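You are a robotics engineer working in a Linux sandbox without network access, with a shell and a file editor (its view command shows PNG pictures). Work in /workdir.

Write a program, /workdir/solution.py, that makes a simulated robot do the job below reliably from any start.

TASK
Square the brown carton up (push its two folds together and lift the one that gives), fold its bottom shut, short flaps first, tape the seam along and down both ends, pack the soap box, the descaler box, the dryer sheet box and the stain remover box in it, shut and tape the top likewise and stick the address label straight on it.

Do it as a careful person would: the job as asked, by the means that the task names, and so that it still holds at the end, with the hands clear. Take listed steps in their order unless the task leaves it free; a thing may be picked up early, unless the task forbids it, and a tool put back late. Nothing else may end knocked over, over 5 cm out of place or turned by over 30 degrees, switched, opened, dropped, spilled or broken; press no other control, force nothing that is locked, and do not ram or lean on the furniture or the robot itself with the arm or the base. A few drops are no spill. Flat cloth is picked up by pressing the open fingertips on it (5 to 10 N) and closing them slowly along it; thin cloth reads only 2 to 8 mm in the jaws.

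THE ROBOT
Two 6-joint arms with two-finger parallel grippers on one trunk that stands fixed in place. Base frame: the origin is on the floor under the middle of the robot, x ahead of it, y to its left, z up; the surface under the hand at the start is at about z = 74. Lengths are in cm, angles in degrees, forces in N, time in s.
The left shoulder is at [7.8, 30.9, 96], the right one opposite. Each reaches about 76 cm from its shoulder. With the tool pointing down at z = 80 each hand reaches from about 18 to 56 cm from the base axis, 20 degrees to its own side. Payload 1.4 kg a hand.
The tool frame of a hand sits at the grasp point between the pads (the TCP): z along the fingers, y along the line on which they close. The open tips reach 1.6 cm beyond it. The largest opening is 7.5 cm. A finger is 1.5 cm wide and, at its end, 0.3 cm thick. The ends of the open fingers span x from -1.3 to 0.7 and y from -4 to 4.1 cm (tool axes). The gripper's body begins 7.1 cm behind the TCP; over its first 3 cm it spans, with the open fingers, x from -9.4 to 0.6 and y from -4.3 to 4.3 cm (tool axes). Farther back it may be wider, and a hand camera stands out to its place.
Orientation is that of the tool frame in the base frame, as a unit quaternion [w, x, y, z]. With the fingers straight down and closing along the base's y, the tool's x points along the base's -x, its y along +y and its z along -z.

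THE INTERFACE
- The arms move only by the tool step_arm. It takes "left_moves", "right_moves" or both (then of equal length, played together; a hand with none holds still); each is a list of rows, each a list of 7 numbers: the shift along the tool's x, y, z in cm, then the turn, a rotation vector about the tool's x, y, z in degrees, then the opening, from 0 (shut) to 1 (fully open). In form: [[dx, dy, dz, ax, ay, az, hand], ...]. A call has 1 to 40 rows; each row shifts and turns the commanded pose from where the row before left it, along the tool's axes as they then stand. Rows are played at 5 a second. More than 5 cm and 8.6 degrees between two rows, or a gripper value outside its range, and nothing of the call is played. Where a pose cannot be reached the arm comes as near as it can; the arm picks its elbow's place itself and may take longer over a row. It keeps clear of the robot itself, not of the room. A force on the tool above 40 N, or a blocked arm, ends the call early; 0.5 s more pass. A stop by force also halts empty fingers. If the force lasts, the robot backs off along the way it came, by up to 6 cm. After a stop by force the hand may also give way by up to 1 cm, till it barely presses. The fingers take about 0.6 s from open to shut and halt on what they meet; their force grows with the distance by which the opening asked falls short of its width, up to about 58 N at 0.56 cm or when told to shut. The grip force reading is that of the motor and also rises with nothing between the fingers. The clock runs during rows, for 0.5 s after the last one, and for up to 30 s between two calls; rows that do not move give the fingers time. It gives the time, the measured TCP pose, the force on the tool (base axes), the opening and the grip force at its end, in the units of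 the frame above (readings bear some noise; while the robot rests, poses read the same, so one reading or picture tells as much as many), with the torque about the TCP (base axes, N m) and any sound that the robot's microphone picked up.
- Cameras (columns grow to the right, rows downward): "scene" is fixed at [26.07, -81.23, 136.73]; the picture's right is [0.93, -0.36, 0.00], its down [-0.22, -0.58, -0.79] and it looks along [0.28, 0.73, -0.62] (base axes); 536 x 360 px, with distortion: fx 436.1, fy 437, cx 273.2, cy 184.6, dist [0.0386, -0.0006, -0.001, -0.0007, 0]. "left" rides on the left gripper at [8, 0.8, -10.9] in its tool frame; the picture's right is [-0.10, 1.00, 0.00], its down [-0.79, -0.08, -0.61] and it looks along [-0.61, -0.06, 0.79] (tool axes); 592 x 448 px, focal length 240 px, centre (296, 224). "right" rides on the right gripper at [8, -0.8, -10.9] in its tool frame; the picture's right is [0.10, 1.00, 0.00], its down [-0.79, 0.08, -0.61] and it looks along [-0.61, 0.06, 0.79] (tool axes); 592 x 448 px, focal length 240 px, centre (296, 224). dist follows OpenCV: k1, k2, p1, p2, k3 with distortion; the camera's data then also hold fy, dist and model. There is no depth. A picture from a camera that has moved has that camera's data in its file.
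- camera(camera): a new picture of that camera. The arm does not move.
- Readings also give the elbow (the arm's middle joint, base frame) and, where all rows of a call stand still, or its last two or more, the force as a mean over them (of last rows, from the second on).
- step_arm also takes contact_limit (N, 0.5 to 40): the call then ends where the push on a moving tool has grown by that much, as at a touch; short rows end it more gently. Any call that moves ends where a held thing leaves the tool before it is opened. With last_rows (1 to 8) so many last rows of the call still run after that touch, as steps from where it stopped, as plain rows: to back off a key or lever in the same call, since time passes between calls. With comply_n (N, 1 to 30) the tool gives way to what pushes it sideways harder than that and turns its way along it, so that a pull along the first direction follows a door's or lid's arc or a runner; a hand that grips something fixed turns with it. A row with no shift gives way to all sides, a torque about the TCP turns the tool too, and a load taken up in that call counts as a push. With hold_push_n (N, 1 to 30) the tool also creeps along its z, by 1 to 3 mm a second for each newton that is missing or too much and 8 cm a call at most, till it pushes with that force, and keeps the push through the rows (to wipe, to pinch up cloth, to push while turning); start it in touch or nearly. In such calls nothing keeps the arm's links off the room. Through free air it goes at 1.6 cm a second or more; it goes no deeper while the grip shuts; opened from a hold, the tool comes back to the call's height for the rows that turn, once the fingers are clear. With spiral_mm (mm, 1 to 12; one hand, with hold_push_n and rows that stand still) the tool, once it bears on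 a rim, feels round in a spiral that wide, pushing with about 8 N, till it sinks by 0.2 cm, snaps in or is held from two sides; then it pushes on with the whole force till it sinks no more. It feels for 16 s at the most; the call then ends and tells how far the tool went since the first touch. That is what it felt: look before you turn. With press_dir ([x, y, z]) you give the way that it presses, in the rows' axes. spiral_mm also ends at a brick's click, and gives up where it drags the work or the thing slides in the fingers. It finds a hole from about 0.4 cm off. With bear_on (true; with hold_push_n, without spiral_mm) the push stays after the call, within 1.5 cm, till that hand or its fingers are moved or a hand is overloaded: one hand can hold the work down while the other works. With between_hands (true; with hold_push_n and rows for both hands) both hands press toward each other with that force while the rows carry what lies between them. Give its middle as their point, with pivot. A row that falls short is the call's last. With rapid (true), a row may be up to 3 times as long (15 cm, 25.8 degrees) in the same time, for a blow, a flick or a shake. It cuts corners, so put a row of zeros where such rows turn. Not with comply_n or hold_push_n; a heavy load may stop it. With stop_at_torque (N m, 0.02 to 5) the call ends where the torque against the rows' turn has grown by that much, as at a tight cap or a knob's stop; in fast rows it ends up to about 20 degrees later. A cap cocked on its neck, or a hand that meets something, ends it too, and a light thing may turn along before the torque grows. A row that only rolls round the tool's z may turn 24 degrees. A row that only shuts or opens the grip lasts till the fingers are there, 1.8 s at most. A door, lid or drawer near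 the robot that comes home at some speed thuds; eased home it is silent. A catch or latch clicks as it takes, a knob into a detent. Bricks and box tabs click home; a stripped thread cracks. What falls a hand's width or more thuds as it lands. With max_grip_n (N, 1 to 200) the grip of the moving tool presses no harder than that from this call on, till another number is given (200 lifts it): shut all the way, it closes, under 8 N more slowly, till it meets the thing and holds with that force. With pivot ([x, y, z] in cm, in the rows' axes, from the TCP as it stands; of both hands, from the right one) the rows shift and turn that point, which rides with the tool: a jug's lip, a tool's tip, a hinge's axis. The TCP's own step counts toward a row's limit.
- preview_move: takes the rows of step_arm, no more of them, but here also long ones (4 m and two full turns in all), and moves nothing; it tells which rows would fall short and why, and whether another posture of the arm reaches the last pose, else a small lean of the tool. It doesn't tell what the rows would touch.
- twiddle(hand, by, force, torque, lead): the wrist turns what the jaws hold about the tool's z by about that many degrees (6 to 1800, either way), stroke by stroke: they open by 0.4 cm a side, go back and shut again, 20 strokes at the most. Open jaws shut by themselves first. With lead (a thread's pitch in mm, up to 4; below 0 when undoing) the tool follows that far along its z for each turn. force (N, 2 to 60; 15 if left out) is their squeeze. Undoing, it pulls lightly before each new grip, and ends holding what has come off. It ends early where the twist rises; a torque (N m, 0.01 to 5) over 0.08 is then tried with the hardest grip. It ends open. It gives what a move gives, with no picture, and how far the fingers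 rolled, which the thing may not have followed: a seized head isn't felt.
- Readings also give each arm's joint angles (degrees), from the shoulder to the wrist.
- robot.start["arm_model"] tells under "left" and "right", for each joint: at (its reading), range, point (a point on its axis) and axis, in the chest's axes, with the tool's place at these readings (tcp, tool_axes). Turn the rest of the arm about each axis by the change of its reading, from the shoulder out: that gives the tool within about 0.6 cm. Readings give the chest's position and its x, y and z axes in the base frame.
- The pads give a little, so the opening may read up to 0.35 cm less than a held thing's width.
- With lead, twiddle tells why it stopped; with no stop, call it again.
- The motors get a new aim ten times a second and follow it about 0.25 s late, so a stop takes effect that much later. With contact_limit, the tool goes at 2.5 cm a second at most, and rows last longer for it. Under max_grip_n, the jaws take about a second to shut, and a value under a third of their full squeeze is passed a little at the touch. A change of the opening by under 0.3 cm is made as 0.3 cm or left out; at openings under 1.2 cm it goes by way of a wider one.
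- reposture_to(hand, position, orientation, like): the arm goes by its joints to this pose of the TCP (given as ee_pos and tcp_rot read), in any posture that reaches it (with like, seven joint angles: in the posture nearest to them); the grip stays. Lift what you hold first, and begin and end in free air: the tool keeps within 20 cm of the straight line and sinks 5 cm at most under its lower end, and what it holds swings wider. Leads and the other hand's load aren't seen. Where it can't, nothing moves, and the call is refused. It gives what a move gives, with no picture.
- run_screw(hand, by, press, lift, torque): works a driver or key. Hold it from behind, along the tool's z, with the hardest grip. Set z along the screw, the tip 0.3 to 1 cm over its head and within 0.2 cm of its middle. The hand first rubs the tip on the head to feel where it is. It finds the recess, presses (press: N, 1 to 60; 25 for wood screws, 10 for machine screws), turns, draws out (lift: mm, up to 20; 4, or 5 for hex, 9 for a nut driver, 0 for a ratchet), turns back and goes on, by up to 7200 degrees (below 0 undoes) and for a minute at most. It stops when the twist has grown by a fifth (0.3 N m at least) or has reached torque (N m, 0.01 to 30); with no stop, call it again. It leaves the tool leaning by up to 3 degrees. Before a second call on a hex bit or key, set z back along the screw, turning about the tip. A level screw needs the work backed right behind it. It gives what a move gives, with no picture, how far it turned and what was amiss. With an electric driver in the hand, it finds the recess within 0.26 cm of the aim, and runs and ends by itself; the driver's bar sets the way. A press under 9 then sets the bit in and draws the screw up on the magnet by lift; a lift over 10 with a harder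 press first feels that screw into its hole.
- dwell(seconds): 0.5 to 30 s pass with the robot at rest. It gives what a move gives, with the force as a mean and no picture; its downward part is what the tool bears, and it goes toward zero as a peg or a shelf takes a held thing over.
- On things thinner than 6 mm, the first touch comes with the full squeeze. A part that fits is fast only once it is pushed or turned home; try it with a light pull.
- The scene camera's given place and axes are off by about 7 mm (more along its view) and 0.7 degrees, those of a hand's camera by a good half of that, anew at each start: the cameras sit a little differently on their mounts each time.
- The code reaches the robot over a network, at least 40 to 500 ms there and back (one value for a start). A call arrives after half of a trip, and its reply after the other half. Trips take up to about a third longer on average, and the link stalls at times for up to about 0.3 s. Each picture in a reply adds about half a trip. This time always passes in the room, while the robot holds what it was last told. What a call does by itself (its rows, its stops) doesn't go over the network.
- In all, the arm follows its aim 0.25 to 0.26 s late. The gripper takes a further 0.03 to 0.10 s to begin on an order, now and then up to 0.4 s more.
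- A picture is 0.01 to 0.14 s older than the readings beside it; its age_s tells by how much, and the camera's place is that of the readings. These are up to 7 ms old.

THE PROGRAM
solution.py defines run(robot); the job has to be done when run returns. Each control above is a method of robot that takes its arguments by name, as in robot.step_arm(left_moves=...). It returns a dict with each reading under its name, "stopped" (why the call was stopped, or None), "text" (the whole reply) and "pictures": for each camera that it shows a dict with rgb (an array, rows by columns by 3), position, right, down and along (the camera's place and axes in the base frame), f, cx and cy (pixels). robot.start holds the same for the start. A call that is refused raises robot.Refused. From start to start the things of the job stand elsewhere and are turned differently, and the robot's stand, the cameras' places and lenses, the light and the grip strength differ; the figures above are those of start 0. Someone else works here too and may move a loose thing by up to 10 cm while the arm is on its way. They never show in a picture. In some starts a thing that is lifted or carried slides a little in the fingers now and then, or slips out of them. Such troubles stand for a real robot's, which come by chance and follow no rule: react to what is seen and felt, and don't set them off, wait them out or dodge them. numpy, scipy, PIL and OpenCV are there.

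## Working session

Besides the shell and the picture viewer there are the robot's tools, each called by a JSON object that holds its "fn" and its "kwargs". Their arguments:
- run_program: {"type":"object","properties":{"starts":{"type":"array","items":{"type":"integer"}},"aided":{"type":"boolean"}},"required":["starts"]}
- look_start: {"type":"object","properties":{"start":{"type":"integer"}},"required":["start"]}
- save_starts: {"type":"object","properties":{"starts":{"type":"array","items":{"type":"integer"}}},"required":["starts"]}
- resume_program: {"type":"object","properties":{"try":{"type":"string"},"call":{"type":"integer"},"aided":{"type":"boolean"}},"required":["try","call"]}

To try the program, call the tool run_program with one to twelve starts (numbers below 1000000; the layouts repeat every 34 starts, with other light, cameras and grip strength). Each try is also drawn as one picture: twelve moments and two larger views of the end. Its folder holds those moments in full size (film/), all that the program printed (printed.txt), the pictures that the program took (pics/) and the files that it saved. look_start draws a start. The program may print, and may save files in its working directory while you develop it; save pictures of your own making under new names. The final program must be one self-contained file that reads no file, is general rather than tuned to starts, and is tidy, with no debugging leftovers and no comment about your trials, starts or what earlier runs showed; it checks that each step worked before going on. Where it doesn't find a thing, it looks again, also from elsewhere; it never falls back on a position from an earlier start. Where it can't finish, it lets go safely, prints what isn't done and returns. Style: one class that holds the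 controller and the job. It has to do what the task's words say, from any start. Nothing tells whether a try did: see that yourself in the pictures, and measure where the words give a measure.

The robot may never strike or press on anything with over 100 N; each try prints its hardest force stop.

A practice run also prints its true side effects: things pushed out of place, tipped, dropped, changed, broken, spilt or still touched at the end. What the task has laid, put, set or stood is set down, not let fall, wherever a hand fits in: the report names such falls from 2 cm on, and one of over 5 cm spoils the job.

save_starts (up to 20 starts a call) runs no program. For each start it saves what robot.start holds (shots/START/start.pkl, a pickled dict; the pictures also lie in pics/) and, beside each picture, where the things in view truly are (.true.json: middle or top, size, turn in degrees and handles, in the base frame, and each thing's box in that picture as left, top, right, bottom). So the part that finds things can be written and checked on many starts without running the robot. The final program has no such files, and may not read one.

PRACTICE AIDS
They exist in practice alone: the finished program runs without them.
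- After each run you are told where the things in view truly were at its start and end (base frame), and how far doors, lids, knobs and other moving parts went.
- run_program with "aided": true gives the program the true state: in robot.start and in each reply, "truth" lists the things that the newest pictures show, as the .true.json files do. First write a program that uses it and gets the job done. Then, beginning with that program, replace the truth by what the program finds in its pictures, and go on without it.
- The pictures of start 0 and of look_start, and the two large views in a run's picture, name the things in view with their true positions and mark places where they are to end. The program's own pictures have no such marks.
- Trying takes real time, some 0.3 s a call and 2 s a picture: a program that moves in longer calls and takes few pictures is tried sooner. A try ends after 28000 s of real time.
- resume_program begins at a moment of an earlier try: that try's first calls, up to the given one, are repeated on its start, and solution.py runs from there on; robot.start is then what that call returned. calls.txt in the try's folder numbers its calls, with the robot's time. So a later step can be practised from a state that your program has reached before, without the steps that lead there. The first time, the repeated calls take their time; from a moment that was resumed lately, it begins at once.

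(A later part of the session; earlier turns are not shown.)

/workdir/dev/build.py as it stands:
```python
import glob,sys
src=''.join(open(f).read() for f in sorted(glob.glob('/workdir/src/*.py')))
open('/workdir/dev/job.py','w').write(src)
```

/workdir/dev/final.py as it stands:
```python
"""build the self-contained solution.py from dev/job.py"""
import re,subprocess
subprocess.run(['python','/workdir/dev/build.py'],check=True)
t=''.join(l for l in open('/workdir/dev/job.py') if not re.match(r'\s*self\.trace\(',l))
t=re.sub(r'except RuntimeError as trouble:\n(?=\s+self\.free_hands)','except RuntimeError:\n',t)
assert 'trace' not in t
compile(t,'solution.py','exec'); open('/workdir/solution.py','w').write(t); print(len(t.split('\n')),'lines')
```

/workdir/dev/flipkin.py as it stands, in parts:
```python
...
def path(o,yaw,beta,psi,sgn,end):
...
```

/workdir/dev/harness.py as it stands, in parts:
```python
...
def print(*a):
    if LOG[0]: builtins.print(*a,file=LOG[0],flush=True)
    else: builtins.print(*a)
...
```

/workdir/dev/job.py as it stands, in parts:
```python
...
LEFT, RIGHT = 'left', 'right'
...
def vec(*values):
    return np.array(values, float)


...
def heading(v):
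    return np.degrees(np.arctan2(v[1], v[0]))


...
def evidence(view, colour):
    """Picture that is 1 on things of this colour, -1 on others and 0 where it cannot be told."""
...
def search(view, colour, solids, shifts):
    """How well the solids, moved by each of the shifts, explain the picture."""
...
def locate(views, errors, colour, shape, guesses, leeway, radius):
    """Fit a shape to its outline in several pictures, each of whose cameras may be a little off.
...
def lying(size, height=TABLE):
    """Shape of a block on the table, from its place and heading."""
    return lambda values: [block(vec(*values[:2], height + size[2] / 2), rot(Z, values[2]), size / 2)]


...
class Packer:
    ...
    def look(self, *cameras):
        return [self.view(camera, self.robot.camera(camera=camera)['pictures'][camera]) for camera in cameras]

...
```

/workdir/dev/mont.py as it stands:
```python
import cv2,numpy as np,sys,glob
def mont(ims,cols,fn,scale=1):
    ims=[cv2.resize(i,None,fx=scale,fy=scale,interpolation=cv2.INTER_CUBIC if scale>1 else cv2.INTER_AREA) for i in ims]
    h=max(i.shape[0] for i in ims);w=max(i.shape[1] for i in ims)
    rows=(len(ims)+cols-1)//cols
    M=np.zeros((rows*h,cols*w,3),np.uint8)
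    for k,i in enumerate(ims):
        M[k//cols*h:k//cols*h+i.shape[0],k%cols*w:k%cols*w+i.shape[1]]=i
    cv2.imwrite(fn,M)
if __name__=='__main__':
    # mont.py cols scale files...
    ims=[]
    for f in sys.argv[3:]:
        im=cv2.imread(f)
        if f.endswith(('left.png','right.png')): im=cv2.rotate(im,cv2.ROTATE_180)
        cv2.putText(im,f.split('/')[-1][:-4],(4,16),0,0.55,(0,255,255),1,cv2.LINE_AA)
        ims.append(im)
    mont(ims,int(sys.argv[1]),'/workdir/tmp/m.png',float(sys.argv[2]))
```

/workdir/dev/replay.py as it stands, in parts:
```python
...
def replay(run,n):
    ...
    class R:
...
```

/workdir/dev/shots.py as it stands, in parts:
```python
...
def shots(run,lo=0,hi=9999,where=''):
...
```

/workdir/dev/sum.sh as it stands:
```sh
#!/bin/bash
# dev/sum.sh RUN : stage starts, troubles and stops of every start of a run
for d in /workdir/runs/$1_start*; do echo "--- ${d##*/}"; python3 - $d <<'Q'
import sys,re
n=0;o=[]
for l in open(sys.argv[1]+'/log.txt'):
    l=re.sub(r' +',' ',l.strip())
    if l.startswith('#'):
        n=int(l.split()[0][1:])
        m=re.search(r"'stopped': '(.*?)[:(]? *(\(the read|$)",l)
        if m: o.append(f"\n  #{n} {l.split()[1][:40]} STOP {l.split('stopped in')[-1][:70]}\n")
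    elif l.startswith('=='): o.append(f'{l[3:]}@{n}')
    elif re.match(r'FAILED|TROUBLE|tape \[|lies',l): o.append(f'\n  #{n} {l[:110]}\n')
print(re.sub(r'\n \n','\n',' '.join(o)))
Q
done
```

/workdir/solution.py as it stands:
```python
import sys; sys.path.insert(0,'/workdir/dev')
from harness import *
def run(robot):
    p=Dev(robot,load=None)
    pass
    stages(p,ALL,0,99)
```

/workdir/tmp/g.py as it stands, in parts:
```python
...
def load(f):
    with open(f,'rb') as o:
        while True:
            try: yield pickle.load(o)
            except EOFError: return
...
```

{"fn": "run_program", "kwargs": {"starts": [27,6,25,34,3,21], "aided": true}}

```text
start 27: the program ran to its end; ended at 1184 s after 624 calls; force stops 0; side effects: none; picture: runs/086_start27/film.png
truly, at the start (base frame, cm): brown carton middle [44.7, -23.2, 74.2], turned -58.0 degrees; soap box middle [43.2, -2.4, 75.6], turned -86.0 degrees; brown carton inside top [40.9, -25.6, 81.8], turned -58.0 degrees; descaler box middle [49.3, 14.6, 76.1], turned 13.0 degrees; dryer sheet box middle [38.3, 11.1, 75.8], turned 36.0 degrees; stain remover box middle [64.5, -18.6, 75.8], turned -12.0 degrees; address label middle [58.9, 7.6, 81.5], turned -93.0 degrees; brown carton left bottom flap middle [35.9, -25.2, 74.8], turned to 0.0 degrees (shut 90.0, open 0.0); brown carton front bottom flap middle [37.2, -28.0, 74.2], turned to 0.0 degrees (shut 90.0, open 0.0); brown carton left wall middle [43.1, -20.7, 74.8], turned to 2.0 degrees (shut 90.0, open 0.0); pump housing middle [42.5, 36.0, 77.2], turned -90.0 degrees; brown carton left top flap middle [50.3, -16.1, 74.8], turned to 0.0 degrees (shut 90.0, open 0.0); brown carton front top flap middle [52.2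, -18.5, 74.2], turned to 0.0 degrees (shut 90.0, open 0.0); brown carton back bottom flap middle [45.2, -40.6, 75.1], turned to 0.0 degrees (shut 90.0, open 0.0); brown carton back wall middle [52.7, -35.9, 75.1], turned to 178.0 degrees (shut 90.0, open 0.0); scrap tray middle [54.4, 37.0, 75.2], turned -90.0 degrees
truly, at the end (base frame, cm): brown carton middle [47.4, -15.9, 79.2], turned -51.0 degrees; address label middle [39.0, -22.8, 84.5], turned -142.0 degrees; pump housing middle [42.5, 36.0, 77.2], turned -90.0 degrees; pump gasket middle [49.9, 56.0, 81.3], turned -90.0 degrees; brown carton back wall middle [35.4, -25.5, 79.2], turned to 89.6 degrees (shut 90.0, open 0.0); scrap tray middle [54.4, 37.0, 75.2], turned -90.0 degrees; brown carton back top flap middle [38.4, -23.1, 84.3], turned to 90.2 degrees (shut 90.0, open 0.0); brown carton right top flap middle [45.8, -26.0, 83.9], turned to 89.9 degrees (shut 90.0, open 0.0); red tape gun middle [53.3, -60.5, 76.9], turned -4.0 degrees; brown carton right wall middle [48.2, -29.0, 79.2], turned to 90.4 degrees (shut 90.0, open 0.0)
truly, parts that move: brown carton left bottom flap turns from 90 (shut) to 0 (open) degrees: 0 at the start, 0 to 131.6 on the way, 89.7 at the end; brown carton front bottom flap turns from 90 (shut) to 0 (open) degrees: 0 at the start, -1.3 to 90.3 on the way, 90 at the end; brown carton left wall turns from 90 (shut) to 0 (open) degrees: 2 at the start, 2 to 135 on the way, 90.4 at the end; brown carton left top flap turns from 90 (shut) to 0 (open) degrees: 0 at the start, -1.5 to 128 on the way, 89.9 at the end; brown carton front top flap turns from 90 (shut) to 0 (open) degrees: 0 at the start, -1.5 to 90 on the way, 90 at the end; brown carton back bottom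 flap turns from 90 (shut) to 0 (open) degrees: 0 at the start, -1.9 to 90.1 on the way, 90 at the end; brown carton back wall turns from 90 (shut) to 0 (open) degrees: 178 at the start, 45 to 178 on the way, 89.6 at the end; brown carton back top flap turns from 90 (shut) to 0 (open) degrees: 0 at the start, -3.1 to 90.3 on the way, 90.2 at the end

start 6: the program ran to its end; ended at 1162 s after 566 calls; force stops 0; side effects: none; picture: runs/086_start6/film.png
truly, at the start (base frame, cm): soap box middle [45.5, 37.3, 75.6], turned -130.0 degrees; brown carton inside top [45.8, -1.0, 81.8], turned -104.0 degrees; descaler box middle [35.2, 30.3, 76.1], turned -104.0 degrees; dryer sheet box middle [32.4, 17.2, 75.8], turned -148.0 degrees; stain remover box middle [46.7, 24.9, 75.8], turned -168.0 degrees; address label middle [56.9, 19.6, 81.5], turned -92.0 degrees; brown carton back bottom flap middle [37.9, -14.5, 75.1], turned to 0.0 degrees (shut 90.0, open 0.0); brown carton front bottom flap middle [41.5, 0.0, 74.2], turned to 0.0 degrees (shut 90.0, open 0.0); brown carton right bottom flap middle [37.6, -17.5, 74.4], turned to -0.0 degrees (shut 90.0, open 0.0); brown carton left bottom flap middle [42.6, 2.9, 74.8], turned to 0.0 degrees (shut 90.0, open 0.0); brown carton back wall middle [46.6, -16.6, 75.1], turned to 178.0 degrees (shut 90.0, open 0.0); brown carton right wall middle [45.8, -19.6, 74.4], turned to 2.0 degrees (shut 90.0, open 0.0); brown carton left wall middle [50.8, 0.8, 74.8], turned to 2.0 degrees (shut 90.0, open 0.0); label feeder middle [59.5, 19.5, 77.7], turned -92.0 degrees; pump housing middle [37.5, 56.0, 77.2], turned -90.0 degrees; brown carton back top flap middle [55.2, -18.7, 75.1], turned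 to 0.0 degrees (shut 90.0, open 0.0)
truly, at the end (base frame, cm): brown carton middle [46.7, -11.9, 79.2], turned -56.0 degrees; address label middle [37.6, -17.4, 84.5], turned -146.0 degrees; pump housing middle [37.5, 56.0, 77.2], turned -90.0 degrees; scrap tray middle [49.4, 57.0, 75.2], turned -90.0 degrees; pump gasket middle [44.9, 76.0, 81.3], turned -90.0 degrees; brown carton back wall middle [33.8, -20.3, 79.2], turned to 89.4 degrees (shut 90.0, open 0.0); red tape gun middle [49.3, -39.2, 76.9], turned 22.0 degrees; brown carton back top flap middle [37.0, -18.2, 84.3], turned to 90.2 degrees (shut 90.0, open 0.0); brown carton right top flap middle [44.1, -21.8, 83.9], turned to 89.9 degrees (shut 90.0, open 0.0)
truly, parts that move: brown carton back bottom flap turns from 90 (shut) to 0 (open) degrees: 0 at the start, -2.3 to 90.3 on the way, 90 at the end; brown carton front bottom flap turns from 90 (shut) to 0 (open) degrees: 0 at the start, -0.4 to 90.3 on the way, 90 at the end; brown carton right bottom flap turns from 90 (shut) to 0 (open) degrees: -0 at the start, -2.7 to 115.9 on the way, 89.7 at the end; brown carton left bottom flap turns from 90 (shut) to 0 (open) degrees: 0 at the start, 0 to 133.8 on the way, 89.7 at the end; brown carton back wall turns from 90 (shut) to 0 (open) degrees: 178 at the start, 45 to 178 on the way, 89.4 at the end; brown carton right wall turns from 90 (shut) to 0 (open) degrees: 2 at the start, 2 to 135 on the way, 90.6 at the end; brown carton left wall turns from 90 (shut) to 0 (open) degrees: 2 at the start, 2 to 135 on the way, 90.6 at the end; brown carton back top flap turns from 90 (shut) to 0 (open) degrees: 0 at the start, -7.2 to 90.3 on the way, 90.2 at the end

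start 25: the program ran to its end; ended at 1171 s after 639 calls; force stops 0; side effects: none; picture: runs/086_start25/film.png
truly, at the start (base frame, cm): brown carton middle [34.2, -16.8, 74.2], turned -77.0 degrees; soap box middle [32.8, 2.1, 75.6], turned 1.0 degrees; brown carton inside top [29.9, -17.9, 81.8], turned -77.0 degrees; descaler box middle [44.7, 21.0, 76.1], turned 69.0 degrees; dryer sheet box middle [45.8, 8.8, 75.8], turned -138.0 degrees; stain remover box middle [60.5, -26.7, 75.8], turned -71.0 degrees; address label middle [58.1, 8.0, 81.5], turned -94.0 degrees; brown carton back bottom flap middle [29.1, -33.5, 75.1], turned to 0.0 degrees (shut 90.0, open 0.0); brown carton back wall middle [37.7, -31.4, 75.1], turned to 178.0 degrees (shut 90.0, open 0.0); brown carton front bottom flap middle [25.6, -18.9, 74.2], turned to 0.0 degrees (shut 90.0, open 0.0); brown carton left bottom flap middle [25.3, -15.9, 74.8], turned to 0.0 degrees (shut 90.0, open 0.0); brown carton left wall middle [33.5, -13.9, 74.8], turned to 2.0 degrees (shut 90.0, open 0.0); brown carton right bottom flap middle [30.1, -36.3, 74.4], turned to -0.0 degrees (shut 90.0, open 0.0); brown carton right wall middle [38.4, -34.4, 74.4], turned to 2.0 degrees (shut 90.0, open 0.0); brown carton back top flap middle [46.4, -29.4, 75.1], turned to 0.0 degrees (shut 90.0, open 0.0); brown carton front top flap middle [42.9, -14.8, 74.2], turned to 0.0 degrees (shut 90.0, open 0.0)
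truly, at the end (base frame, cm): brown carton middle [46.8, -15.6, 79.2], turned -53.0 degrees; address label middle [38.3, -22.3, 84.5], turned -144.0 degrees; red tape gun middle [44.2, -59.5, 76.9], turned 8.0 degrees; brown carton back wall middle [34.3, -24.6, 79.2], turned to 88.6 degrees (shut 90.0, open 0.0); brown carton back top flap middle [37.3, -22.3, 84.3], turned to 90.2 degrees (shut 90.0, open 0.0); brown carton right wall middle [47.0, -28.6, 79.2], turned to 91.4 degrees (shut 90.0, open 0.0)
truly, parts that move: brown carton back bottom flap turns from 90 (shut) to 0 (open) degrees: 0 at the start, -2.1 to 90.3 on the way, 90 at the end; brown carton back wall turns from 90 (shut) to 0 (open) degrees: 178 at the start, 45 to 178 on the way, 88.6 at the end; brown carton front bottom flap turns from 90 (shut) to 0 (open) degrees: 0 at the start, -1.3 to 90.3 on the way, 90.1 at the end; brown carton left bottom flap turns from 90 (shut) to 0 (open) degrees: 0 at the start, -0.1 to 130.8 on the way, 89.8 at the end; brown carton left wall turns from 90 (shut) to 0 (open) degrees: 2 at the start, 2 to 135 on the way, 91.4 at the end; brown carton right bottom flap turns from 90 (shut) to 0 (open) degrees: -0 at the start, -0 to 114.4 on the way, 89.8 at the end; brown carton right wall turns from 90 (shut) to 0 (open) degrees: 2 at the start, 2 to 135 on the way, 91.4 at the end; brown carton back top flap turns from 90 (shut) to 0 (open) degrees: 0 at the start, -1.9 to 90.3 on the way, 90.2 at the end

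start 34: the program ran to its end; ended at 1778 s after 932 calls; force stops 0; side effects: none; picture: runs/086_start34/film.png
truly, at the start (base frame, cm): brown carton middle [52.2, -19.9, 74.2], turned -90.0 degrees; soap box middle [41.6, 1.5, 75.6], turned 46.0 degrees; brown carton inside top [47.8, -19.9, 81.8], turned -90.0 degrees; descaler box middle [49.3, 18.7, 76.1], turned -100.0 degrees; dryer sheet box middle [51.9, 5.2, 75.8], turned -90.0 degrees; stain remover box middle [53.4, -5.3, 75.8], turned 174.0 degrees; address label middle [62.2, 14.0, 81.5], turned -75.0 degrees; brown carton front bottom flap middle [43.3, -19.9, 74.2], turned to 0.0 degrees (shut 90.0, open 0.0); brown carton back bottom flap middle [43.4, -34.9, 75.1], turned to 0.0 degrees (shut 90.0, open 0.0); brown carton left bottom flap middle [43.7, -16.9, 74.8], turned to 0.0 degrees (shut 90.0, open 0.0); brown carton back wall middle [52.3, -34.9, 75.1], turned to 178.0 degrees (shut 90.0, open 0.0); brown carton left wall middle [52.2, -16.9, 74.8], turned to 2.0 degrees (shut 90.0, open 0.0); pump housing middle [42.5, 41.0, 77.2], turned -90.0 degrees; brown carton left top flap middle [60.7, -16.9, 74.8], turned to 0.0 degrees (shut 90.0, open 0.0); brown carton front top flap middle [61.1, -19.9, 74.2], turned to 0.0 degrees (shut 90.0, open 0.0); brown carton back top flap middle [61.1, -34.9, 75.1], turned to 0.0 degrees (shut 90.0, open 0.0)
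truly, at the end (base frame, cm): brown carton middle [48.1, -15.4, 79.2], turned -48.0 degrees; address label middle [40.2, -23.4, 84.5], turned -139.0 degrees; brown carton back wall middle [36.8, -25.8, 79.2], turned to 90.1 degrees (shut 90.0, open 0.0); scrap tray middle [54.4, 42.0, 75.2], turned -90.0 degrees; brown carton back top flap middle [39.6, -23.2, 84.3], turned to 90.2 degrees (shut 90.0, open 0.0); brown carton right wall middle [49.7, -28.5, 79.2], turned to 89.9 degrees (shut 90.0, open 0.0)
truly, parts that move: brown carton front bottom flap turns from 90 (shut) to 0 (open) degrees: 0 at the start, -1.6 to 90.3 on the way, 90 at the end; brown carton back bottom flap turns from 90 (shut) to 0 (open) degrees: 0 at the start, -2.2 to 90.3 on the way, 90 at the end; brown carton left bottom flap turns from 90 (shut) to 0 (open) degrees: 0 at the start, 0 to 135.3 on the way, 89.9 at the end; brown carton back wall turns from 90 (shut) to 0 (open) degrees: 178 at the start, 45 to 178 on the way, 90.1 at the end; brown carton left wall turns from 90 (shut) to 0 (open) degrees: 2 at the start, 2 to 135 on the way, 89.9 at the end; brown carton left top flap turns from 90 (shut) to 0 (open) degrees: 0 at the start, -0.8 to 130 on the way, 89.9 at the end; brown carton front top flap turns from 90 (shut) to 0 (open) degrees: 0 at the start, -2.9 to 90.3 on the way, 90.2 at the end; brown carton back top flap turns from 90 (shut) to 0 (open) degrees: 0 at the start, -4.4 to 90.3 on the way, 90.2 at the end

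start 3: the program ran to its end; ended at 1260 s after 659 calls; force stops 0; side effects: none; picture: runs/086_start3/film.png
truly, at the start (base frame, cm): brown carton middle [42.4, -1.5, 74.2], turned -90.0 degrees; soap box middle [29.6, 16.2, 75.6], turned 169.0 degrees; brown carton inside top [37.9, -1.5, 81.8], turned -90.0 degrees; descaler box middle [44.7, 35.2, 76.1], turned 68.0 degrees; dryer sheet box middle [46.5, 22.9, 75.8], turned 116.0 degrees; stain remover box middle [57.9, 13.4, 75.8], turned -13.0 degrees; address label middle [56.9, 25.5, 81.5], turned -90.0 degrees; brown carton back bottom flap middle [33.5, -16.5, 75.1], turned to 0.0 degrees (shut 90.0, open 0.0); brown carton front bottom flap middle [33.5, -1.5, 74.2], turned to 0.0 degrees (shut 90.0, open 0.0); brown carton left bottom flap middle [33.9, 1.5, 74.8], turned to 0.0 degrees (shut 90.0, open 0.0); brown carton right bottom flap middle [33.9, -19.5, 74.4], turned to -0.0 degrees (shut 90.0, open 0.0); brown carton back wall middle [42.4, -16.5, 75.1], turned to 178.0 degrees (shut 90.0, open 0.0); brown carton left wall middle [42.4, 1.5, 74.8], turned to 2.0 degrees (shut 90.0, open 0.0); brown carton right wall middle [42.4, -19.5, 74.4], turned to 2.0 degrees (shut 90.0, open 0.0); brown carton back top flap middle [51.3, -16.5, 75.1], turned to 0.0 degrees (shut 90.0, open 0.0); brown carton front top flap middle [51.3, -1.5, 74.2], turned to 0.0 degrees (shut 90.0, open 0.0)
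truly, at the end (base frame, cm): brown carton middle [48.6, -14.0, 79.2], turned -44.0 degrees; address label middle [41.4, -22.0, 84.5], turned -134.0 degrees; scrap tray middle [49.4, 57.0, 75.2], turned -90.0 degrees; red tape gun middle [47.0, -41.3, 76.9], turned 9.0 degrees; brown carton back wall middle [37.8, -25.0, 79.2], turned to 88.9 degrees (shut 90.0, open 0.0); pump gasket middle [44.9, 76.0, 81.3], turned -90.0 degrees; brown carton back top flap middle [40.4, -22.2, 84.3], turned to 90.2 degrees (shut 90.0, open 0.0); brown carton right wall middle [51.0, -26.9, 79.2], turned to 91.1 degrees (shut 90.0, open 0.0)
truly, parts that move: brown carton back bottom flap turns from 90 (shut) to 0 (open) degrees: 0 at the start, -1.9 to 90.3 on the way, 90 at the end; brown carton front bottom flap turns from 90 (shut) to 0 (open) degrees: 0 at the start, -1.4 to 90.3 on the way, 90.1 at the end; brown carton left bottom flap turns from 90 (shut) to 0 (open) degrees: 0 at the start, -0.1 to 128 on the way, 89.8 at the end; brown carton right bottom flap turns from 90 (shut) to 0 (open) degrees: -0 at the start, -0 to 120 on the way, 89.8 at the end; brown carton back wall turns from 90 (shut) to 0 (open) degrees: 178 at the start, 45 to 178 on the way, 88.9 at the end; brown carton left wall turns from 90 (shut) to 0 (open) degrees: 2 at the start, 2 to 135 on the way, 91.1 at the end; brown carton right wall turns from 90 (shut) to 0 (open) degrees: 2 at the start, 2 to 135 on the way, 91.1 at the end; brown carton back top flap turns from 90 (shut) to 0 (open) degrees: 0 at the start, -3 to 90.3 on the way, 90.2 at the end

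start 21: the program ran to its end; ended at 1448 s after 706 calls; force stops 0; side effects: none; picture: runs/086_start21/film.png
truly, at the start (base frame, cm): soap box middle [35.9, 7.8, 75.6], turned -7.0 degrees; brown carton inside top [40.1, -16.1, 81.8], turned -82.0 degrees; descaler box middle [34.5, 21.1, 76.1], turned 41.0 degrees; dryer sheet box middle [48.4, 4.5, 75.8], turned -70.0 degrees; stain remover box middle [47.5, 17.2, 75.8], turned 136.0 degrees; address label middle [60.0, 10.5, 81.5], turned -76.0 degrees; pump gasket middle [44.9, 61.0, 81.3], turned -90.0 degrees; pump housing middle [37.5, 41.0, 77.2], turned -90.0 degrees; brown carton left bottom flap middle [35.7, -13.7, 74.8], turned to 0.0 degrees (shut 90.0, open 0.0); brown carton front bottom flap middle [35.8, -16.7, 74.2], turned to 0.0 degrees (shut 90.0, open 0.0); scrap tray middle [49.4, 42.0, 75.2], turned -90.0 degrees; brown carton left wall middle [44.1, -12.5, 74.8], turned to 2.0 degrees (shut 90.0, open 0.0); brown carton back bottom flap middle [37.8, -31.6, 75.1], turned to 0.0 degrees (shut 90.0, open 0.0); brown carton left top flap middle [52.6, -11.4, 74.8], turned to 0.0 degrees (shut 90.0, open 0.0); brown carton right bottom flap middle [38.6, -34.5, 74.4], turned to -0.0 degrees (shut 90.0, open 0.0); brown carton back wall middle [46.6, -30.4, 75.1], turned to 178.0 degrees (shut 90.0, open 0.0)
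truly, at the end (base frame, cm): brown carton middle [47.0, -15.1, 79.2], turned -49.0 degrees; address label middle [38.7, -22.0, 84.5], turned -140.0 degrees; pump housing middle [37.5, 41.0, 77.2], turned -90.0 degrees; pump gasket middle [44.9, 61.0, 81.3], turned -90.0 degrees; scrap tray middle [49.4, 42.0, 75.2], turned -90.0 degrees; red tape gun middle [48.7, -53.4, 76.9], turned 26.0 degrees; brown carton back wall middle [35.3, -25.1, 79.2], turned to 90.2 degrees (shut 90.0, open 0.0); brown carton back top flap middle [38.2, -22.7, 84.3], turned to 90.2 degrees (shut 90.0, open 0.0); brown carton right top flap middle [45.6, -25.3, 83.9], turned to 89.9 degrees (shut 90.0, open 0.0); brown carton right wall middle [48.1, -28.2, 79.2], turned to 89.8 degrees (shut 90.0, open 0.0); brown carton left top flap middle [36.7, -14.9, 83.9], turned to 89.9 degrees (shut 90.0, open 0.0)
truly, parts that move: brown carton left bottom flap turns from 90 (shut) to 0 (open) degrees: 0 at the start, -0.1 to 129 on the way, 89.7 at the end; brown carton front bottom flap turns from 90 (shut) to 0 (open) degrees: 0 at the start, -0.1 to 90.3 on the way, 90.1 at the end; brown carton left wall turns from 90 (shut) to 0 (open) degrees: 2 at the start, 2 to 135 on the way, 89.8 at the end; brown carton back bottom flap turns from 90 (shut) to 0 (open) degrees: 0 at the start, -1.7 to 90.3 on the way, 90 at the end; brown carton left top flap turns from 90 (shut) to 0 (open) degrees: 0 at the start, 0 to 130.1 on the way, 89.9 at the end; brown carton right bottom flap turns from 90 (shut) to 0 (open) degrees: -0 at the start, -0 to 118.2 on the way, 89.8 at the end; brown carton back wall turns from 90 (shut) to 0 (open) degrees: 178 at the start, 45 to 178 on the way, 90.2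 at the end; brown carton right wall turns from 90 (shut) to 0 (open) degrees: 2 at the start, 2 to 135 on the way, 89.8 at the end
```

```bash
cd /workdir; cp -r src src_086; dev/sum.sh 086 | cut -c1-330; grep -h -E "slid|label white" runs/086_start*/log.txt
```

```text
--- 086_start21
survey@0 clear_space@7 square_up@25 bring_to_work_spot@41 stand_up@54 
  #68 lies 0 0 q0.83 [0.5 0.5]
 fold_flaps@68 turn_for_taping@133 fold_near_flap@136 shut_far_flap@149 tape@159 
  #221 tape [whole True
  #228 tape [1. 1.] bare [0. 0.]
 turn_over@228 
  #259 lies 0 0 q0.86 [1. 1.]
 pack@259 
  #332 TROUBLE the soap box was not found
 fold_flaps@513 turn_for_taping@566 fold_near_flap@569 shut_far_flap@582 tape@592 
  #659 tape [whole True
  #665 tape [1. 1.] bare [0. 0.]
 label_carton@665 nothing@690 return_gun@690
--- 086_start25
survey@0 clear_space@7 square_up@49 bring_to_work_spot@65 stand_up@78 
  #92 lies 0 0 q0.84 [0.5 0.5]
 fold_flaps@92 turn_for_taping@157 fold_near_flap@160 shut_far_flap@173 tape@183 
  #248 tape [whole True
  #255 tape [1. 1.] bare [0. 0.]
 turn_over@255 
  #286 lies 0 0 q0.80 [1. 1.]
 pack@286 fold_flaps@446 turn_for_taping@501 fold_near_flap@504 shut_far_flap@517 tape@527 
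  #583 tape [whole True
  #589 tape [1. 1.] bare [0. 0.]
 label_carton@589 nothing@614 return_gun@614
--- 086_start27
survey@0 clear_space@7 square_up@24 bring_to_work_spot@49 stand_up@62 
  #76 lies 0 0 q0.87 [0.5 0.5]
 fold_flaps@76 turn_for_taping@139 fold_near_flap@142 shut_far_flap@155 tape@165 
  #228 tape [whole True
  #234 tape [1. 1.] bare [0. 0.]
 turn_over@234 
  #265 lies 0 0 q0.86 [1. 0.]
 pack@265 
  #291 take_box:1831/put_in:1951/fetch:1928/pac STOP  row 4 (right hand)': 'the held thing left the tool; the commanded pos
  #334 take_box:1831/move_box:1855/fetch:1928/p STOP  row 4 (left hand)': 'the held thing left the tool; the commanded pose
 fold_flaps@444 turn_for_taping@498 fold_near_flap@501 shut_far_flap@514 tape@524 
  #578 tape [whole True
  #584 tape [1. 1.] bare [0. 0.]
 label_carton@584 nothing@609 return_gun@609
--- 086_start3
survey@0 clear_space@7 square_up@7 bring_to_work_spot@26 stand_up@39 
  #54 lies 0 0 q0.92 [0.5 0.5]
 fold_flaps@54 turn_for_taping@116 fold_near_flap@119 shut_far_flap@132 tape@142 
  #205 tape [whole True
  #211 tape [1. 1.] bare [0. 0.]
 turn_over@211 
  #242 lies 0 0 q0.86 [1. 1.]
 pack@256 fold_flaps@413 turn_for_taping@466 fold_near_flap@469 shut_far_flap@481 tape@491 
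  #544 tape [whole False
  #550 tape [1. 1.] bare [0. 0.]
  #613 tape [whole True
  #619 tape [1. 1.] bare [0. 0.]
 label_carton@619 nothing@644 return_gun@644
--- 086_start34
survey@0 clear_space@17 square_up@86 bring_to_work_spot@102 stand_up@115 
  #129 lies 0 0 q0.86 [0.5 0.5]
 fold_flaps@129 turn_for_taping@192 fold_near_flap@195 shut_far_flap@208 tape@218 
  #294 tape [whole True
  #301 tape [1. 1.] bare [0. 0.]
 turn_over@301 
  #332 lies 0 0 q0.87 [0.6 0. ]
 pack@332 fold_flaps@632 turn_for_taping@686 fold_near_flap@689 shut_far_flap@702 tape@712 
  #796 tape [whole False
  #802 tape [1. 0.6] bare [0. 0.4]
  #807 tape [1. 0.6] bare [0. 0.4]
  #872 tape [whole True
  #878 tape [1. 1.] bare [0. 0.]
 label_carton@878 nothing@903 return_gun@903
--- 086_start6
survey@0 clear_space@7 square_up@7 bring_to_work_spot@35 stand_up@48 
  #62 lies 0 0 q0.85 [0.5 0.5]
 fold_flaps@62 turn_for_taping@125 fold_near_flap@128 shut_far_flap@141 tape@152 
  #214 tape [whole True
  #220 tape [1. 1.] bare [0. 0.]
 turn_over@220 
  #251 lies 0 0 q0.87 [1. 0.]
 pack@251 fold_flaps@386 turn_for_taping@440 fold_near_flap@443 shut_far_flap@456 tape@467 
  #519 tape [whole True
  #525 tape [1. 1.] bare [0. 0.]
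 label_carton@525 nothing@550 return_gun@550
       label white 128 of 214
       label white 163 of 194
#25 travel:616/slide_flat_carton:1078/square_up:1032 L[ 41.2 -16.8  80. ] e0.1 F4 g0.00 C[ 48.7 -29.6  74.7] y122 uz-0 w0 sk88  
#26 travel:616/slide_flat_carton:1078/square_up:1032 R[ 57.2 -42.2  80.5] e0.5 F6 g0.00 C[ 48.7 -29.6  74.7] y122 uz-0 w0 sk88  
#27 slide_flat_carton:1085/square_up:1032 L[ 47.8 -11.8  75.4] e6.1 F5 g0.00 R[ 46.7 -40.8  75.3] e4.9 F10 g0.00 C[ 46.8 -26.8  74.8] y89 uz1 w-0 sk88  
#28 slide_flat_carton:1086/square_up:1032 L[ 47.7 -11.7  80.9] e0.5 F2 g0.00 R[ 46.4 -40.8  81. ] e0.4 F1 g0.00 C[ 46.7 -26.8  74.7] y88 uz-0 w-0 sk88  
#29 travel:616/go_and_look:685/look_at_carton:821/slide_flat_car L[ 41.6  -9.2 101.4] e0.5 F3 g7.49 C[ 46.7 -26.8  74.7] y88 uz-0 w-0 sk88  
#30 travel:616/go_and_look:685/look_at_carton:821/slide_flat_car R[ 36.7 -39.3 101. ] e0.3 F2 g7.49 C[ 46.7 -26.8  74.7] y88 uz-0 w-0 sk88  
   slid True [ 49.2 -29.4 122.4] -> [ 47.  -26.5  88.9] cost now 1.4 [ 46.7 -26.8  88.1]
       label white 139 of 154
       label white 137 of 158
       label white 183 of 230
#11 travel:616/slide_flat_carton:1078/square_up:1032 L[51.6  5.2 80.4] e0.4 F6 g0.00 C[48.3 -9.4 74.7] y76 uz-0 w-0 sk88  
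#12 travel:616/slide_flat_carton:1078/square_up:1032 R[ 44.1 -23.8  80.1] e0.3 F3 g0.00 C[48.3 -9.4 74.6] y76 uz1 w-0 sk88  
#13 slide_flat_carton:1085/square_up:1032 L[44.4  8.8 74.7] e4.0 F7 g0.00 R[ 46.7 -21.1  75.5] e3.1 F5 g0.00 C[46.3 -6.3 74.6] y93 uz1 w-0 sk88  
#14 slide_flat_carton:1086/square_up:1032 L[44.2  8.9 80.2] e0.5 F1 g0.00 R[ 46.6 -21.3  81.2] e0.3 F2 g0.00 C[46.3 -6.3 74.6] y93 uz1 w-0 sk88  
#15 travel:616/go_and_look:685/look_at_carton:821/slide_flat_car L[ 36.6   9.3 101. ] e0.2 F3 g7.49 C[46.3 -6.2 74.6] y93 uz-0 w-0 sk88  
#16 travel:616/go_and_look:685/look_at_carton:821/slide_flat_car R[ 30.4 -22.4 101.5] e0.5 F3 g7.49 C[46.3 -6.3 74.6] y93 uz0 w-0 sk88  
   slid True [47.9 -9.3 76.3] -> [45.9 -6.1 93.7] cost now 1.1 [46.3 -6.3 93.1]
       label white 132 of 154
```

```bash
cd /workdir && ls runs/086_start34 runs/086_start34/film; cat dev/pic.py | head -30
```

```text
runs/086_start34:
bring_to_work_spot.pkl
calls.txt
clear_space.pkl
end.pkl
film
film.png
fold_flaps.pkl
fold_flaps2.pkl
fold_near_flap.pkl
fold_near_flap2.pkl
label_carton.pkl
log.pkl
log.txt
nothing.pkl
pack.pkl
pics
printed.txt
return_gun.pkl
shots.pkl
shut_far_flap.pkl
shut_far_flap2.pkl
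solution.py
square_up.pkl
stand_up.pkl
start.pkl
survey.pkl
tape.pkl
tape2.pkl
turn_for_taping.pkl
turn_for_taping2.pkl
turn_over.pkl

runs/086_start34/film:
00_0s.png
01_386s.png
02_785s.png
03_923s.png
04_1078s.png
05_1121s.png
06_1263s.png
07_1375s.png
08_1506s.png
09_1618s.png
10_1694s.png
11_1778s.png
"""dev/pic.py cols scale RUN:call[,call...] ... : montage of the program's pictures by the log's call numbers (or lo-hi ranges, with /camera)"""
import sys,pickle,cv2; sys.path.insert(0,'/workdir/dev')
from mont import mont
ims=[]
for a in sys.argv[3:]:
    run,sel=a.split(':'); sel,_,cam=sel.partition('/'); R=[[int(x) for x in s.split('-')] for s in sel.split(',')]
    f=open(f'/workdir/runs/{run}/shots.pkl','rb')
    while True:
        try: d=pickle.load(f)
        except EOFError: break
        if any(r[0]<=d['n']<=r[-1] for r in R) and d['camera'][0] in (cam or 'lrs'):
            im=d['pic']['rgb'][...,::-1].copy()
            if d['camera']!='scene': im=cv2.rotate(im,cv2.ROTATE_180)
            cv2.putText(im,f"{run[4:]} {d['n']} {d['camera']}",(4,16),0,0.55,(0,255,255),1,cv2.LINE_AA); ims.append(im)
mont(ims[:12],int(sys.argv[1]),'/workdir/tmp/m.png',float(sys.argv[2]))
```

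View /workdir/runs/086_start34/film.png

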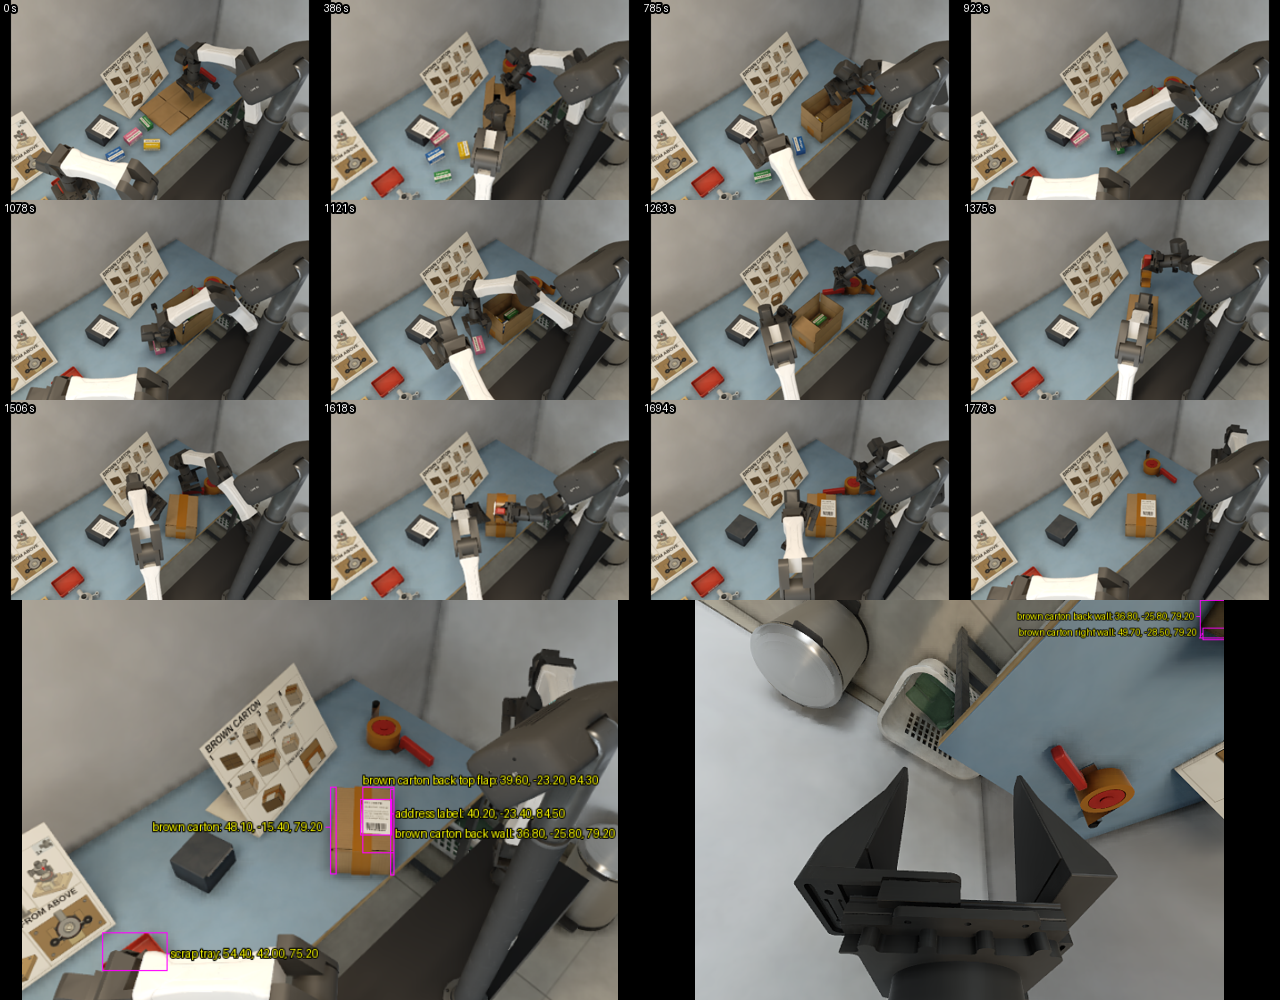

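```bash
cd /workdir && cat > dev/pk.py <<'Q'
"""condensed box handling log"""
import sys,re
on=False
for l in open(f'/workdir/runs/{sys.argv[1]}/log.txt'):
    l=re.sub(r' +',' ',l.strip())
    if l.startswith('=='): on=l[3:] in('pack','clear_space')
    if not on: continue
    if l.startswith('#'):
        n=l.split()[0]
        if re.search(r'^#\d+ grip:\d+/take_box',l) or 'stopped' in l: print(re.sub(r':\d+','',l.split(' C[')[0])[:110],'STOP '+l.split('stopped in')[-1][:50] if 'stopped' in l else '')
    elif not l.startswith(('saw carton','CKPT')): print('    ',l[:120])
Q
python dev/pk.py 086_start34
```

```text
     == clear_space
     saw dryer sheet box moved [ 1.3 0.1 -1.6] err [-0.8 0.7 -0.5] q0.49
#28 grip/take_box/move_box/fetch/clear_space: L[50.9 5.3 75.6] e0.2 F1 g0.00 
#30 grip/take_box/move_box/fetch/clear_space: L[50.9 5.4 82.4] e0.3 F2 g7.49 
     moved drye l [49.8 5.7] -> [53.7 10.8] 106 c0.1
     saw soap box moved [ 0.3 -1.2 -0.6] err [-1. -0.7 1.4] q0.68
#69 grip/take_box/move_box/fetch/clear_space: L[40.9 1.3 75.8] e0.3 F2 g4.96 
     moved soap l [40.3 2. ] -> [41. 7.] 123 c0.2
     saw stain remover box moved [-0.5 -0. -5.1] err [-1.4 -0.2 0.6] q0.90
#81 grip/take_box/move_box/fetch/clear_space: L[52.4 -5.6 76.1] e0.3 F2 g3.90 
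     moved stai l [52.4 -5.5] -> [38. 22.] 85 c0.9
     == pack
     saw soap box moved [ 0.2 -0.2 180.2] err [-1. 0.2 1.2] q0.52
     saw soap box moved [ 0.1 0.3 -0. ] err [-0.8 0.6 1.2] q0.50
#366 grip/take_box/put_in/fetch/pack R[43.3 6.1 75.9] e0.3 F1 g5.02 
     inside soap box [15. 0. 0. 0.]
     saw descaler box moved [ 1.4 -0.3 -0.4] err [-0.1 -0.1 0.5] q0.80
#387 grip/take_box/move_box/fetch/pack L[49.6 20.7 76.2] e0.4 F1 g4.67 
     moved desc l [47.9 19. ] -> [38. 0.] 50 c0.0
     saw descaler box moved [ -0.3 -0.1 180.9] err [-0.7 0.3 -0.1] q0.75
     saw descaler box moved [-0. 0. 0.1] err [-0.7 0.3 -0. ] q0.74
     saw descaler box moved [ 0. -0. -0.2] err [-0.7 0.3 -0.2] q0.74
     saw descaler box moved [0. 0. 0.2] err [-0.7 0.3 0. ] q0.73
#456 grip/take_box/put_in/fetch/pack R[35.7 1.1 76.3] e0.2 F0 g4.67 
     inside descaler box [0. 7. 0. 0.]
     saw stain remover box moved [0.2 0.8 0.6] err [-0.3 0.1 0.6] q0.81
#477 grip/take_box/move_box/fetch/pack L[38.5 23.1 75.6] e0.6 F1 g3.87 
     moved stai l [38. 22.] -> [38. 0.] 55 c0.0
     saw stain remover box moved [-0.1 -0.3 0.6] err [-0.6 0.2 1.6] q0.46
#491 grip/take_box/put_in/fetch/pack R[39.7 -1.4 75.7] e0.2 F1 g3.87 
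     inside stain remover box [ 0. 0. 12. 0.]
     chose plan_grasp take_box left cost 6.2 base [6.1]
     saw dryer sheet box moved [ 1.6 0. -3.3] err [-0.6 0.2 -1.4] q0.44
     chose plan_grasp take_box left cost 5.3 base [5.1]
#513 grip/take_box/move_box/fetch/pack L[55. 9.3 75.8] e1.2 F5 g5.76 
     moved drye l [53.7 10.8] -> [38. 0.] 53 c0.0
     saw dryer sheet box moved [ 1.1 -0.1 13.5] err [-0.9 0.4 2.5] q0.55
     saw dryer sheet box moved [ 0. -0.2 180.1] err [-0.8 0.2 2.6] q0.47
     chose plan_grasp take_box right cost inf base []
     saw dryer sheet box moved [-0.1 -0.1 -1.1] err [-0.9 0.1 1.5] q0.47
#555 grip/take_box/move_box/fetch/pack L[39.4 -0.6 75.4] e0.4 F1 g4.99 
     moved drye l [39.2 -0.3] -> [38. 0.] 53 c0.0
     saw dryer sheet box moved [ 0.2 -0.3 180.3] err [-0.7 0.3 0.3] q0.70
     saw dryer sheet box moved [ 0. -0. 0.6] err [-0.7 0.2 0.9] q0.71
     saw dryer sheet box moved [-0.1 0.1 -0.5] err [-0.8 0.3 0.4] q0.72
     saw dryer sheet box moved [-0.1 -0. 0.2] err [-0.9 0.3 0.6] q0.77
#623 grip/take_box/put_in/fetch/pack R[36.1 0.8 75.7] e0.2 F1 g4.99 
     inside dryer sheet box [0. 0. 0. 3.]
```

```bash
cd /workdir && sed -n '/^#38[7-9] /,/^#456 /p' runs/086_start34/log.txt | cut -c1-100 | sed 's/ C\[.*//' | head -30; python - <<'Q'
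import pickle
f=open('/workdir/runs/086_start34/shots.pkl','rb'); o=[]
while True:
    try: d=pickle.load(f)
    except EOFError: break
    if 'see_inside' in d['where'] or (390<d['n']<400): o.append((d['n'],d['camera'],d['where'][:30]))
print(o)
Q
```

```text
#387 grip:529/take_box:1830/move_box:1855/fetch:1928/pack:1993 L[49.6 20.7 76.2] e0.4 F1 g4.67
#388 take_box:1831/move_box:1855/fetch:1928/pack:1993 L[49.1 20.5 82.5] e0.9 F3 g4.67
#389 travel:616/set_down:1871/move_box:1867/fetch:1928/pack:1993 L[39.5 -1.2 83.4] e0.3 F1 g4.67
#390 reach:519/set_down:1872/move_box:1867/fetch:1928/pack:1993 L[39.5 -1.3 76.7] e0.4 F5 g4.67
#391 let_go:1851/set_down:1873/move_box:1867/fetch:1928/pack:1993 L[39.5 -1.2 76.7] e0.3 F1 g6.78
#392 set_down:1874/move_box:1867/fetch:1928/pack:1993 L[39.6 -1.  85. ] e0.5 F3 g6.78
   moved desc l [47.9 19. ] -> [38.  0.] 50 c0.0
#393 travel:616/park:1999/fetch:1926/pack:1989 L[24.8 47.8 98. ] e0.3 F4 g7.46
#394 travel:616/take_box:1826/put_in:1951/fetch:1928/pack:1989 R[41.  -0.8 87.3] e0.4 F1 g7.10
#395 travel:616/take_box:1826/put_in:1951/fetch:1928/pack:1989 R[40.1 -1.  86.4] e0.3 F4 g7.10
#398 travel:616/look_round:694/find:727/find_box:747/see_box:970/ R[ 30.  -44.7 103.2] e0.4 F2 g7.49
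#399 travel:616/look_round:694/find:727/find_box:747/see_box:970/ L[ 29.8   2.7 103.2] e0.4 F2 g7.46
#403 travel:616/look_round:694/find:727/find_box:747/see_box:970/ L[ 32.3  23.7 103.2] e0.4 F2 g7.46
#404 travel:616/look_round:694/find:727/find_box:747/see_box:970/ R[ 32.1 -17.9 103. ] e0.2 F1 g7.49
   saw descaler box moved [ -0.3  -0.1 180.9] err [-0.7  0.3 -0.1] q0.75
#408 travel:616/take_box:1826/put_in:1951/fetch:1928/pack:1989 R[35.6  1.2 86.3] e0.2 F5 g7.10
#411 free_hands:2095/look_round:690/find:727/find_box:747/see_box R[35.5  1.3 86.4] e0.1 F1 g7.10
#412 free_hands:2096/look_round:690/find:727/find_box:747/see_box R[42.5  4.1 94.4] e0.4 F1 g7.10
#413 travel:616/look_round:694/find:727/find_box:747/see_box:970/ R[ 30.1 -44.7 103.4] e0.5 F3 g7.49
#414 travel:616/look_round:694/find:727/find_box:747/see_box:970/ L[ 30.    2.7 103. ] e0.3 F1 g7.46
#418 travel:616/look_round:694/find:727/find_box:747/see_box:970/ L[ 32.2  23.6 103.2] e0.4 F2 g7.46
#419 travel:616/look_round:694/find:727/find_box:747/see_box:970/ R[ 32.3 -17.8 103.1] e0.2 F1 g7.49
   saw descaler box moved [-0.   0.   0.1] err [-0.7  0.3 -0. ] q0.74
#423 travel:616/take_box:1826/put_in:1951/fetch:1928/pack:1989 R[35.3  1.1 83.3] e0.3 F3 g7.10
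#426 free_hands:2095/look_round:690/find:727/find_box:747/see_box R[35.   1.  82.9] e0.5 F3 g7.10
#427 free_hands:2096/look_round:690/find:727/find_box:747/see_box R[39.1  1.9 92.2] e0.3 F3 g7.10
#428 travel:616/look_round:694/find:727/find_box:747/see_box:970/ R[ 29.8 -45.1 103.3] e0.4 F1 g7.49
#429 travel:616/look_round:694/find:727/find_box:747/see_box:970/ L[ 29.9   2.9 103.1] e0.2 F1 g7.46
#433 travel:616/look_round:694/find:727/find_box:747/see_box:970/ L[ 32.3  23.5 103.1] e0.6 F1 g7.46
#434 travel:616/look_round:694/find:727/find_box:747/see_box:970/ R[ 32.1 -18.1 102.9] e0.2 F1 g7.49
[(373, 'right', 'look:674/see_inside:934/put_in'), (396, 'right', 'look:674/see_again:952/see_box'), (397, 'scene', 'look:674/see_again:952/see_box'), (463, 'right', 'look:674/see_inside:934/put_in'), (498, 'right', 'look:674/see_inside:934/put_in'), (630, 'right', 'look:674/see_inside:934/put_in')]
```

```bash
cd /workdir && python dev/pic.py 3 0.7 086_start34:373,396,409,463,498,630
```

```text
(no output)
```

View /workdir/tmp/m.png

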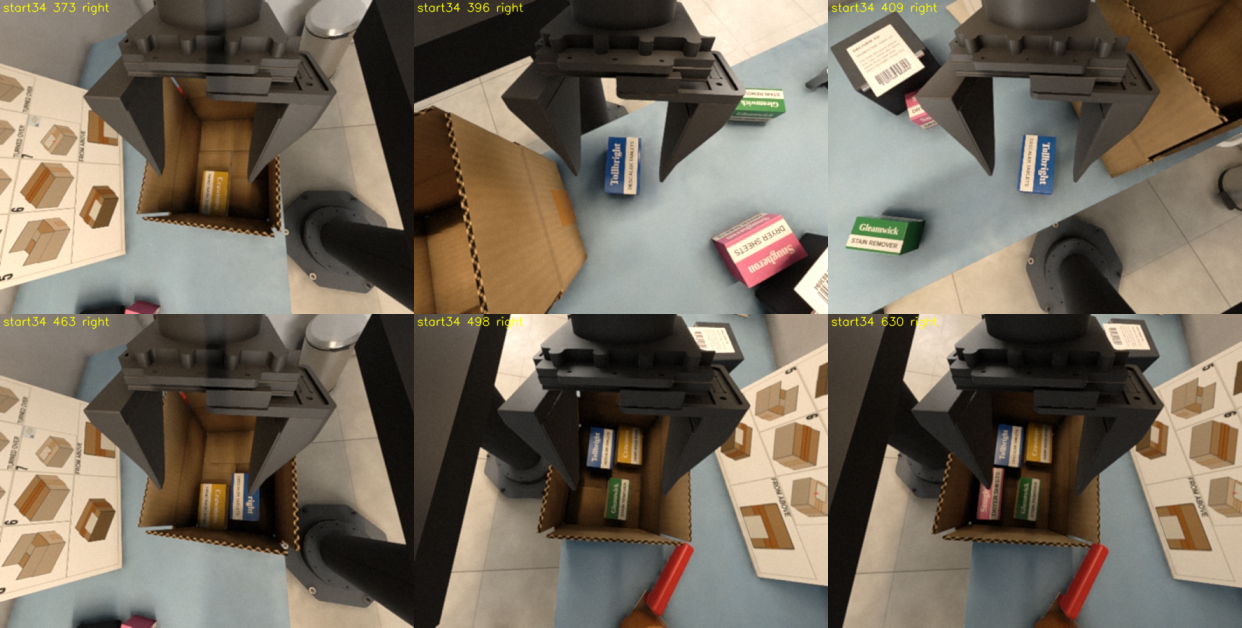

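```bash
cd /workdir && cat dev/replay.py; cat > tmp/t1.py <<'Q'
import sys; sys.path.insert(0,'/workdir/dev')
from replay import *
import job
from job import *
for run,n,name in (('086_start34',396,'descaler box'),('086_start34',409,'descaler box')):
    p=replay(run,n); c,R,_=p.obstacles[name]; views=p.look(RIGHT,'scene')
    for radius,turns in ((3,(0,)),(12,range(-45,46,15))):
        fit=locate(views,p.errors,name,lying(p.sizes[name]),[vec(*c[:2],heading(R[:,0])+t) for t in turns],(3,3,15),radius)
        print(n,fit.values,fit.doubt,fit.found)
    e=evidence(views[0],name); cv2.imwrite(f'/workdir/tmp/ev{n}.png',np.uint8(127+127*e))
a=[cv2.imread(f'/workdir/tmp/ev{n}.png') for n in (396,409)]; cv2.imwrite('/workdir/tmp/m.png',cv2.resize(cv2.rotate(np.hstack(a[::-1]),cv2.ROTATE_180),None,fx=.8,fy=.8))
Q
OMP_NUM_THREADS=1 python tmp/t1.py
```

```text
"""replay(RUN, n): a Dev whose cameras give the pictures of that run from call n on"""
import sys; sys.path.insert(0,'/workdir/dev')
from harness import *
from rollerlog import load
def replay(run,n):
    shots=[s for s in load(f'/workdir/runs/{run}/shots.pkl') if s['n']>=n]
    p=Dev.__new__(Dev); p.__dict__.update(shots[0]['state']); p.reading=shots[0]['reading']
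    class R:
        mock=False; T=shots[0]['T']; n=shots[0]['n']
        def camera(s,camera):
            d=shots.pop(0); assert d['camera']==camera,(d['camera'],d['n']); s.T=d['T']; s.n=d['n']; return {'pictures':{camera:d['pic']}}
    p.robot=R(); return p
396 [ 37.   -0.1 -28.5] [0.2 0.3 2. ] 0.3584905660377358
396 [ 37.   -0.1 -28.6] [0.2 0.3 1.9] 0.33962264150943394
409 [ 37.9  -0.1 151.8] [0.2 0.2 3.1] 0.24074074074074073
409 [ 37.9  -0.1 151.8] [0.2 0.2 3.1] 0.24074074074074073
```

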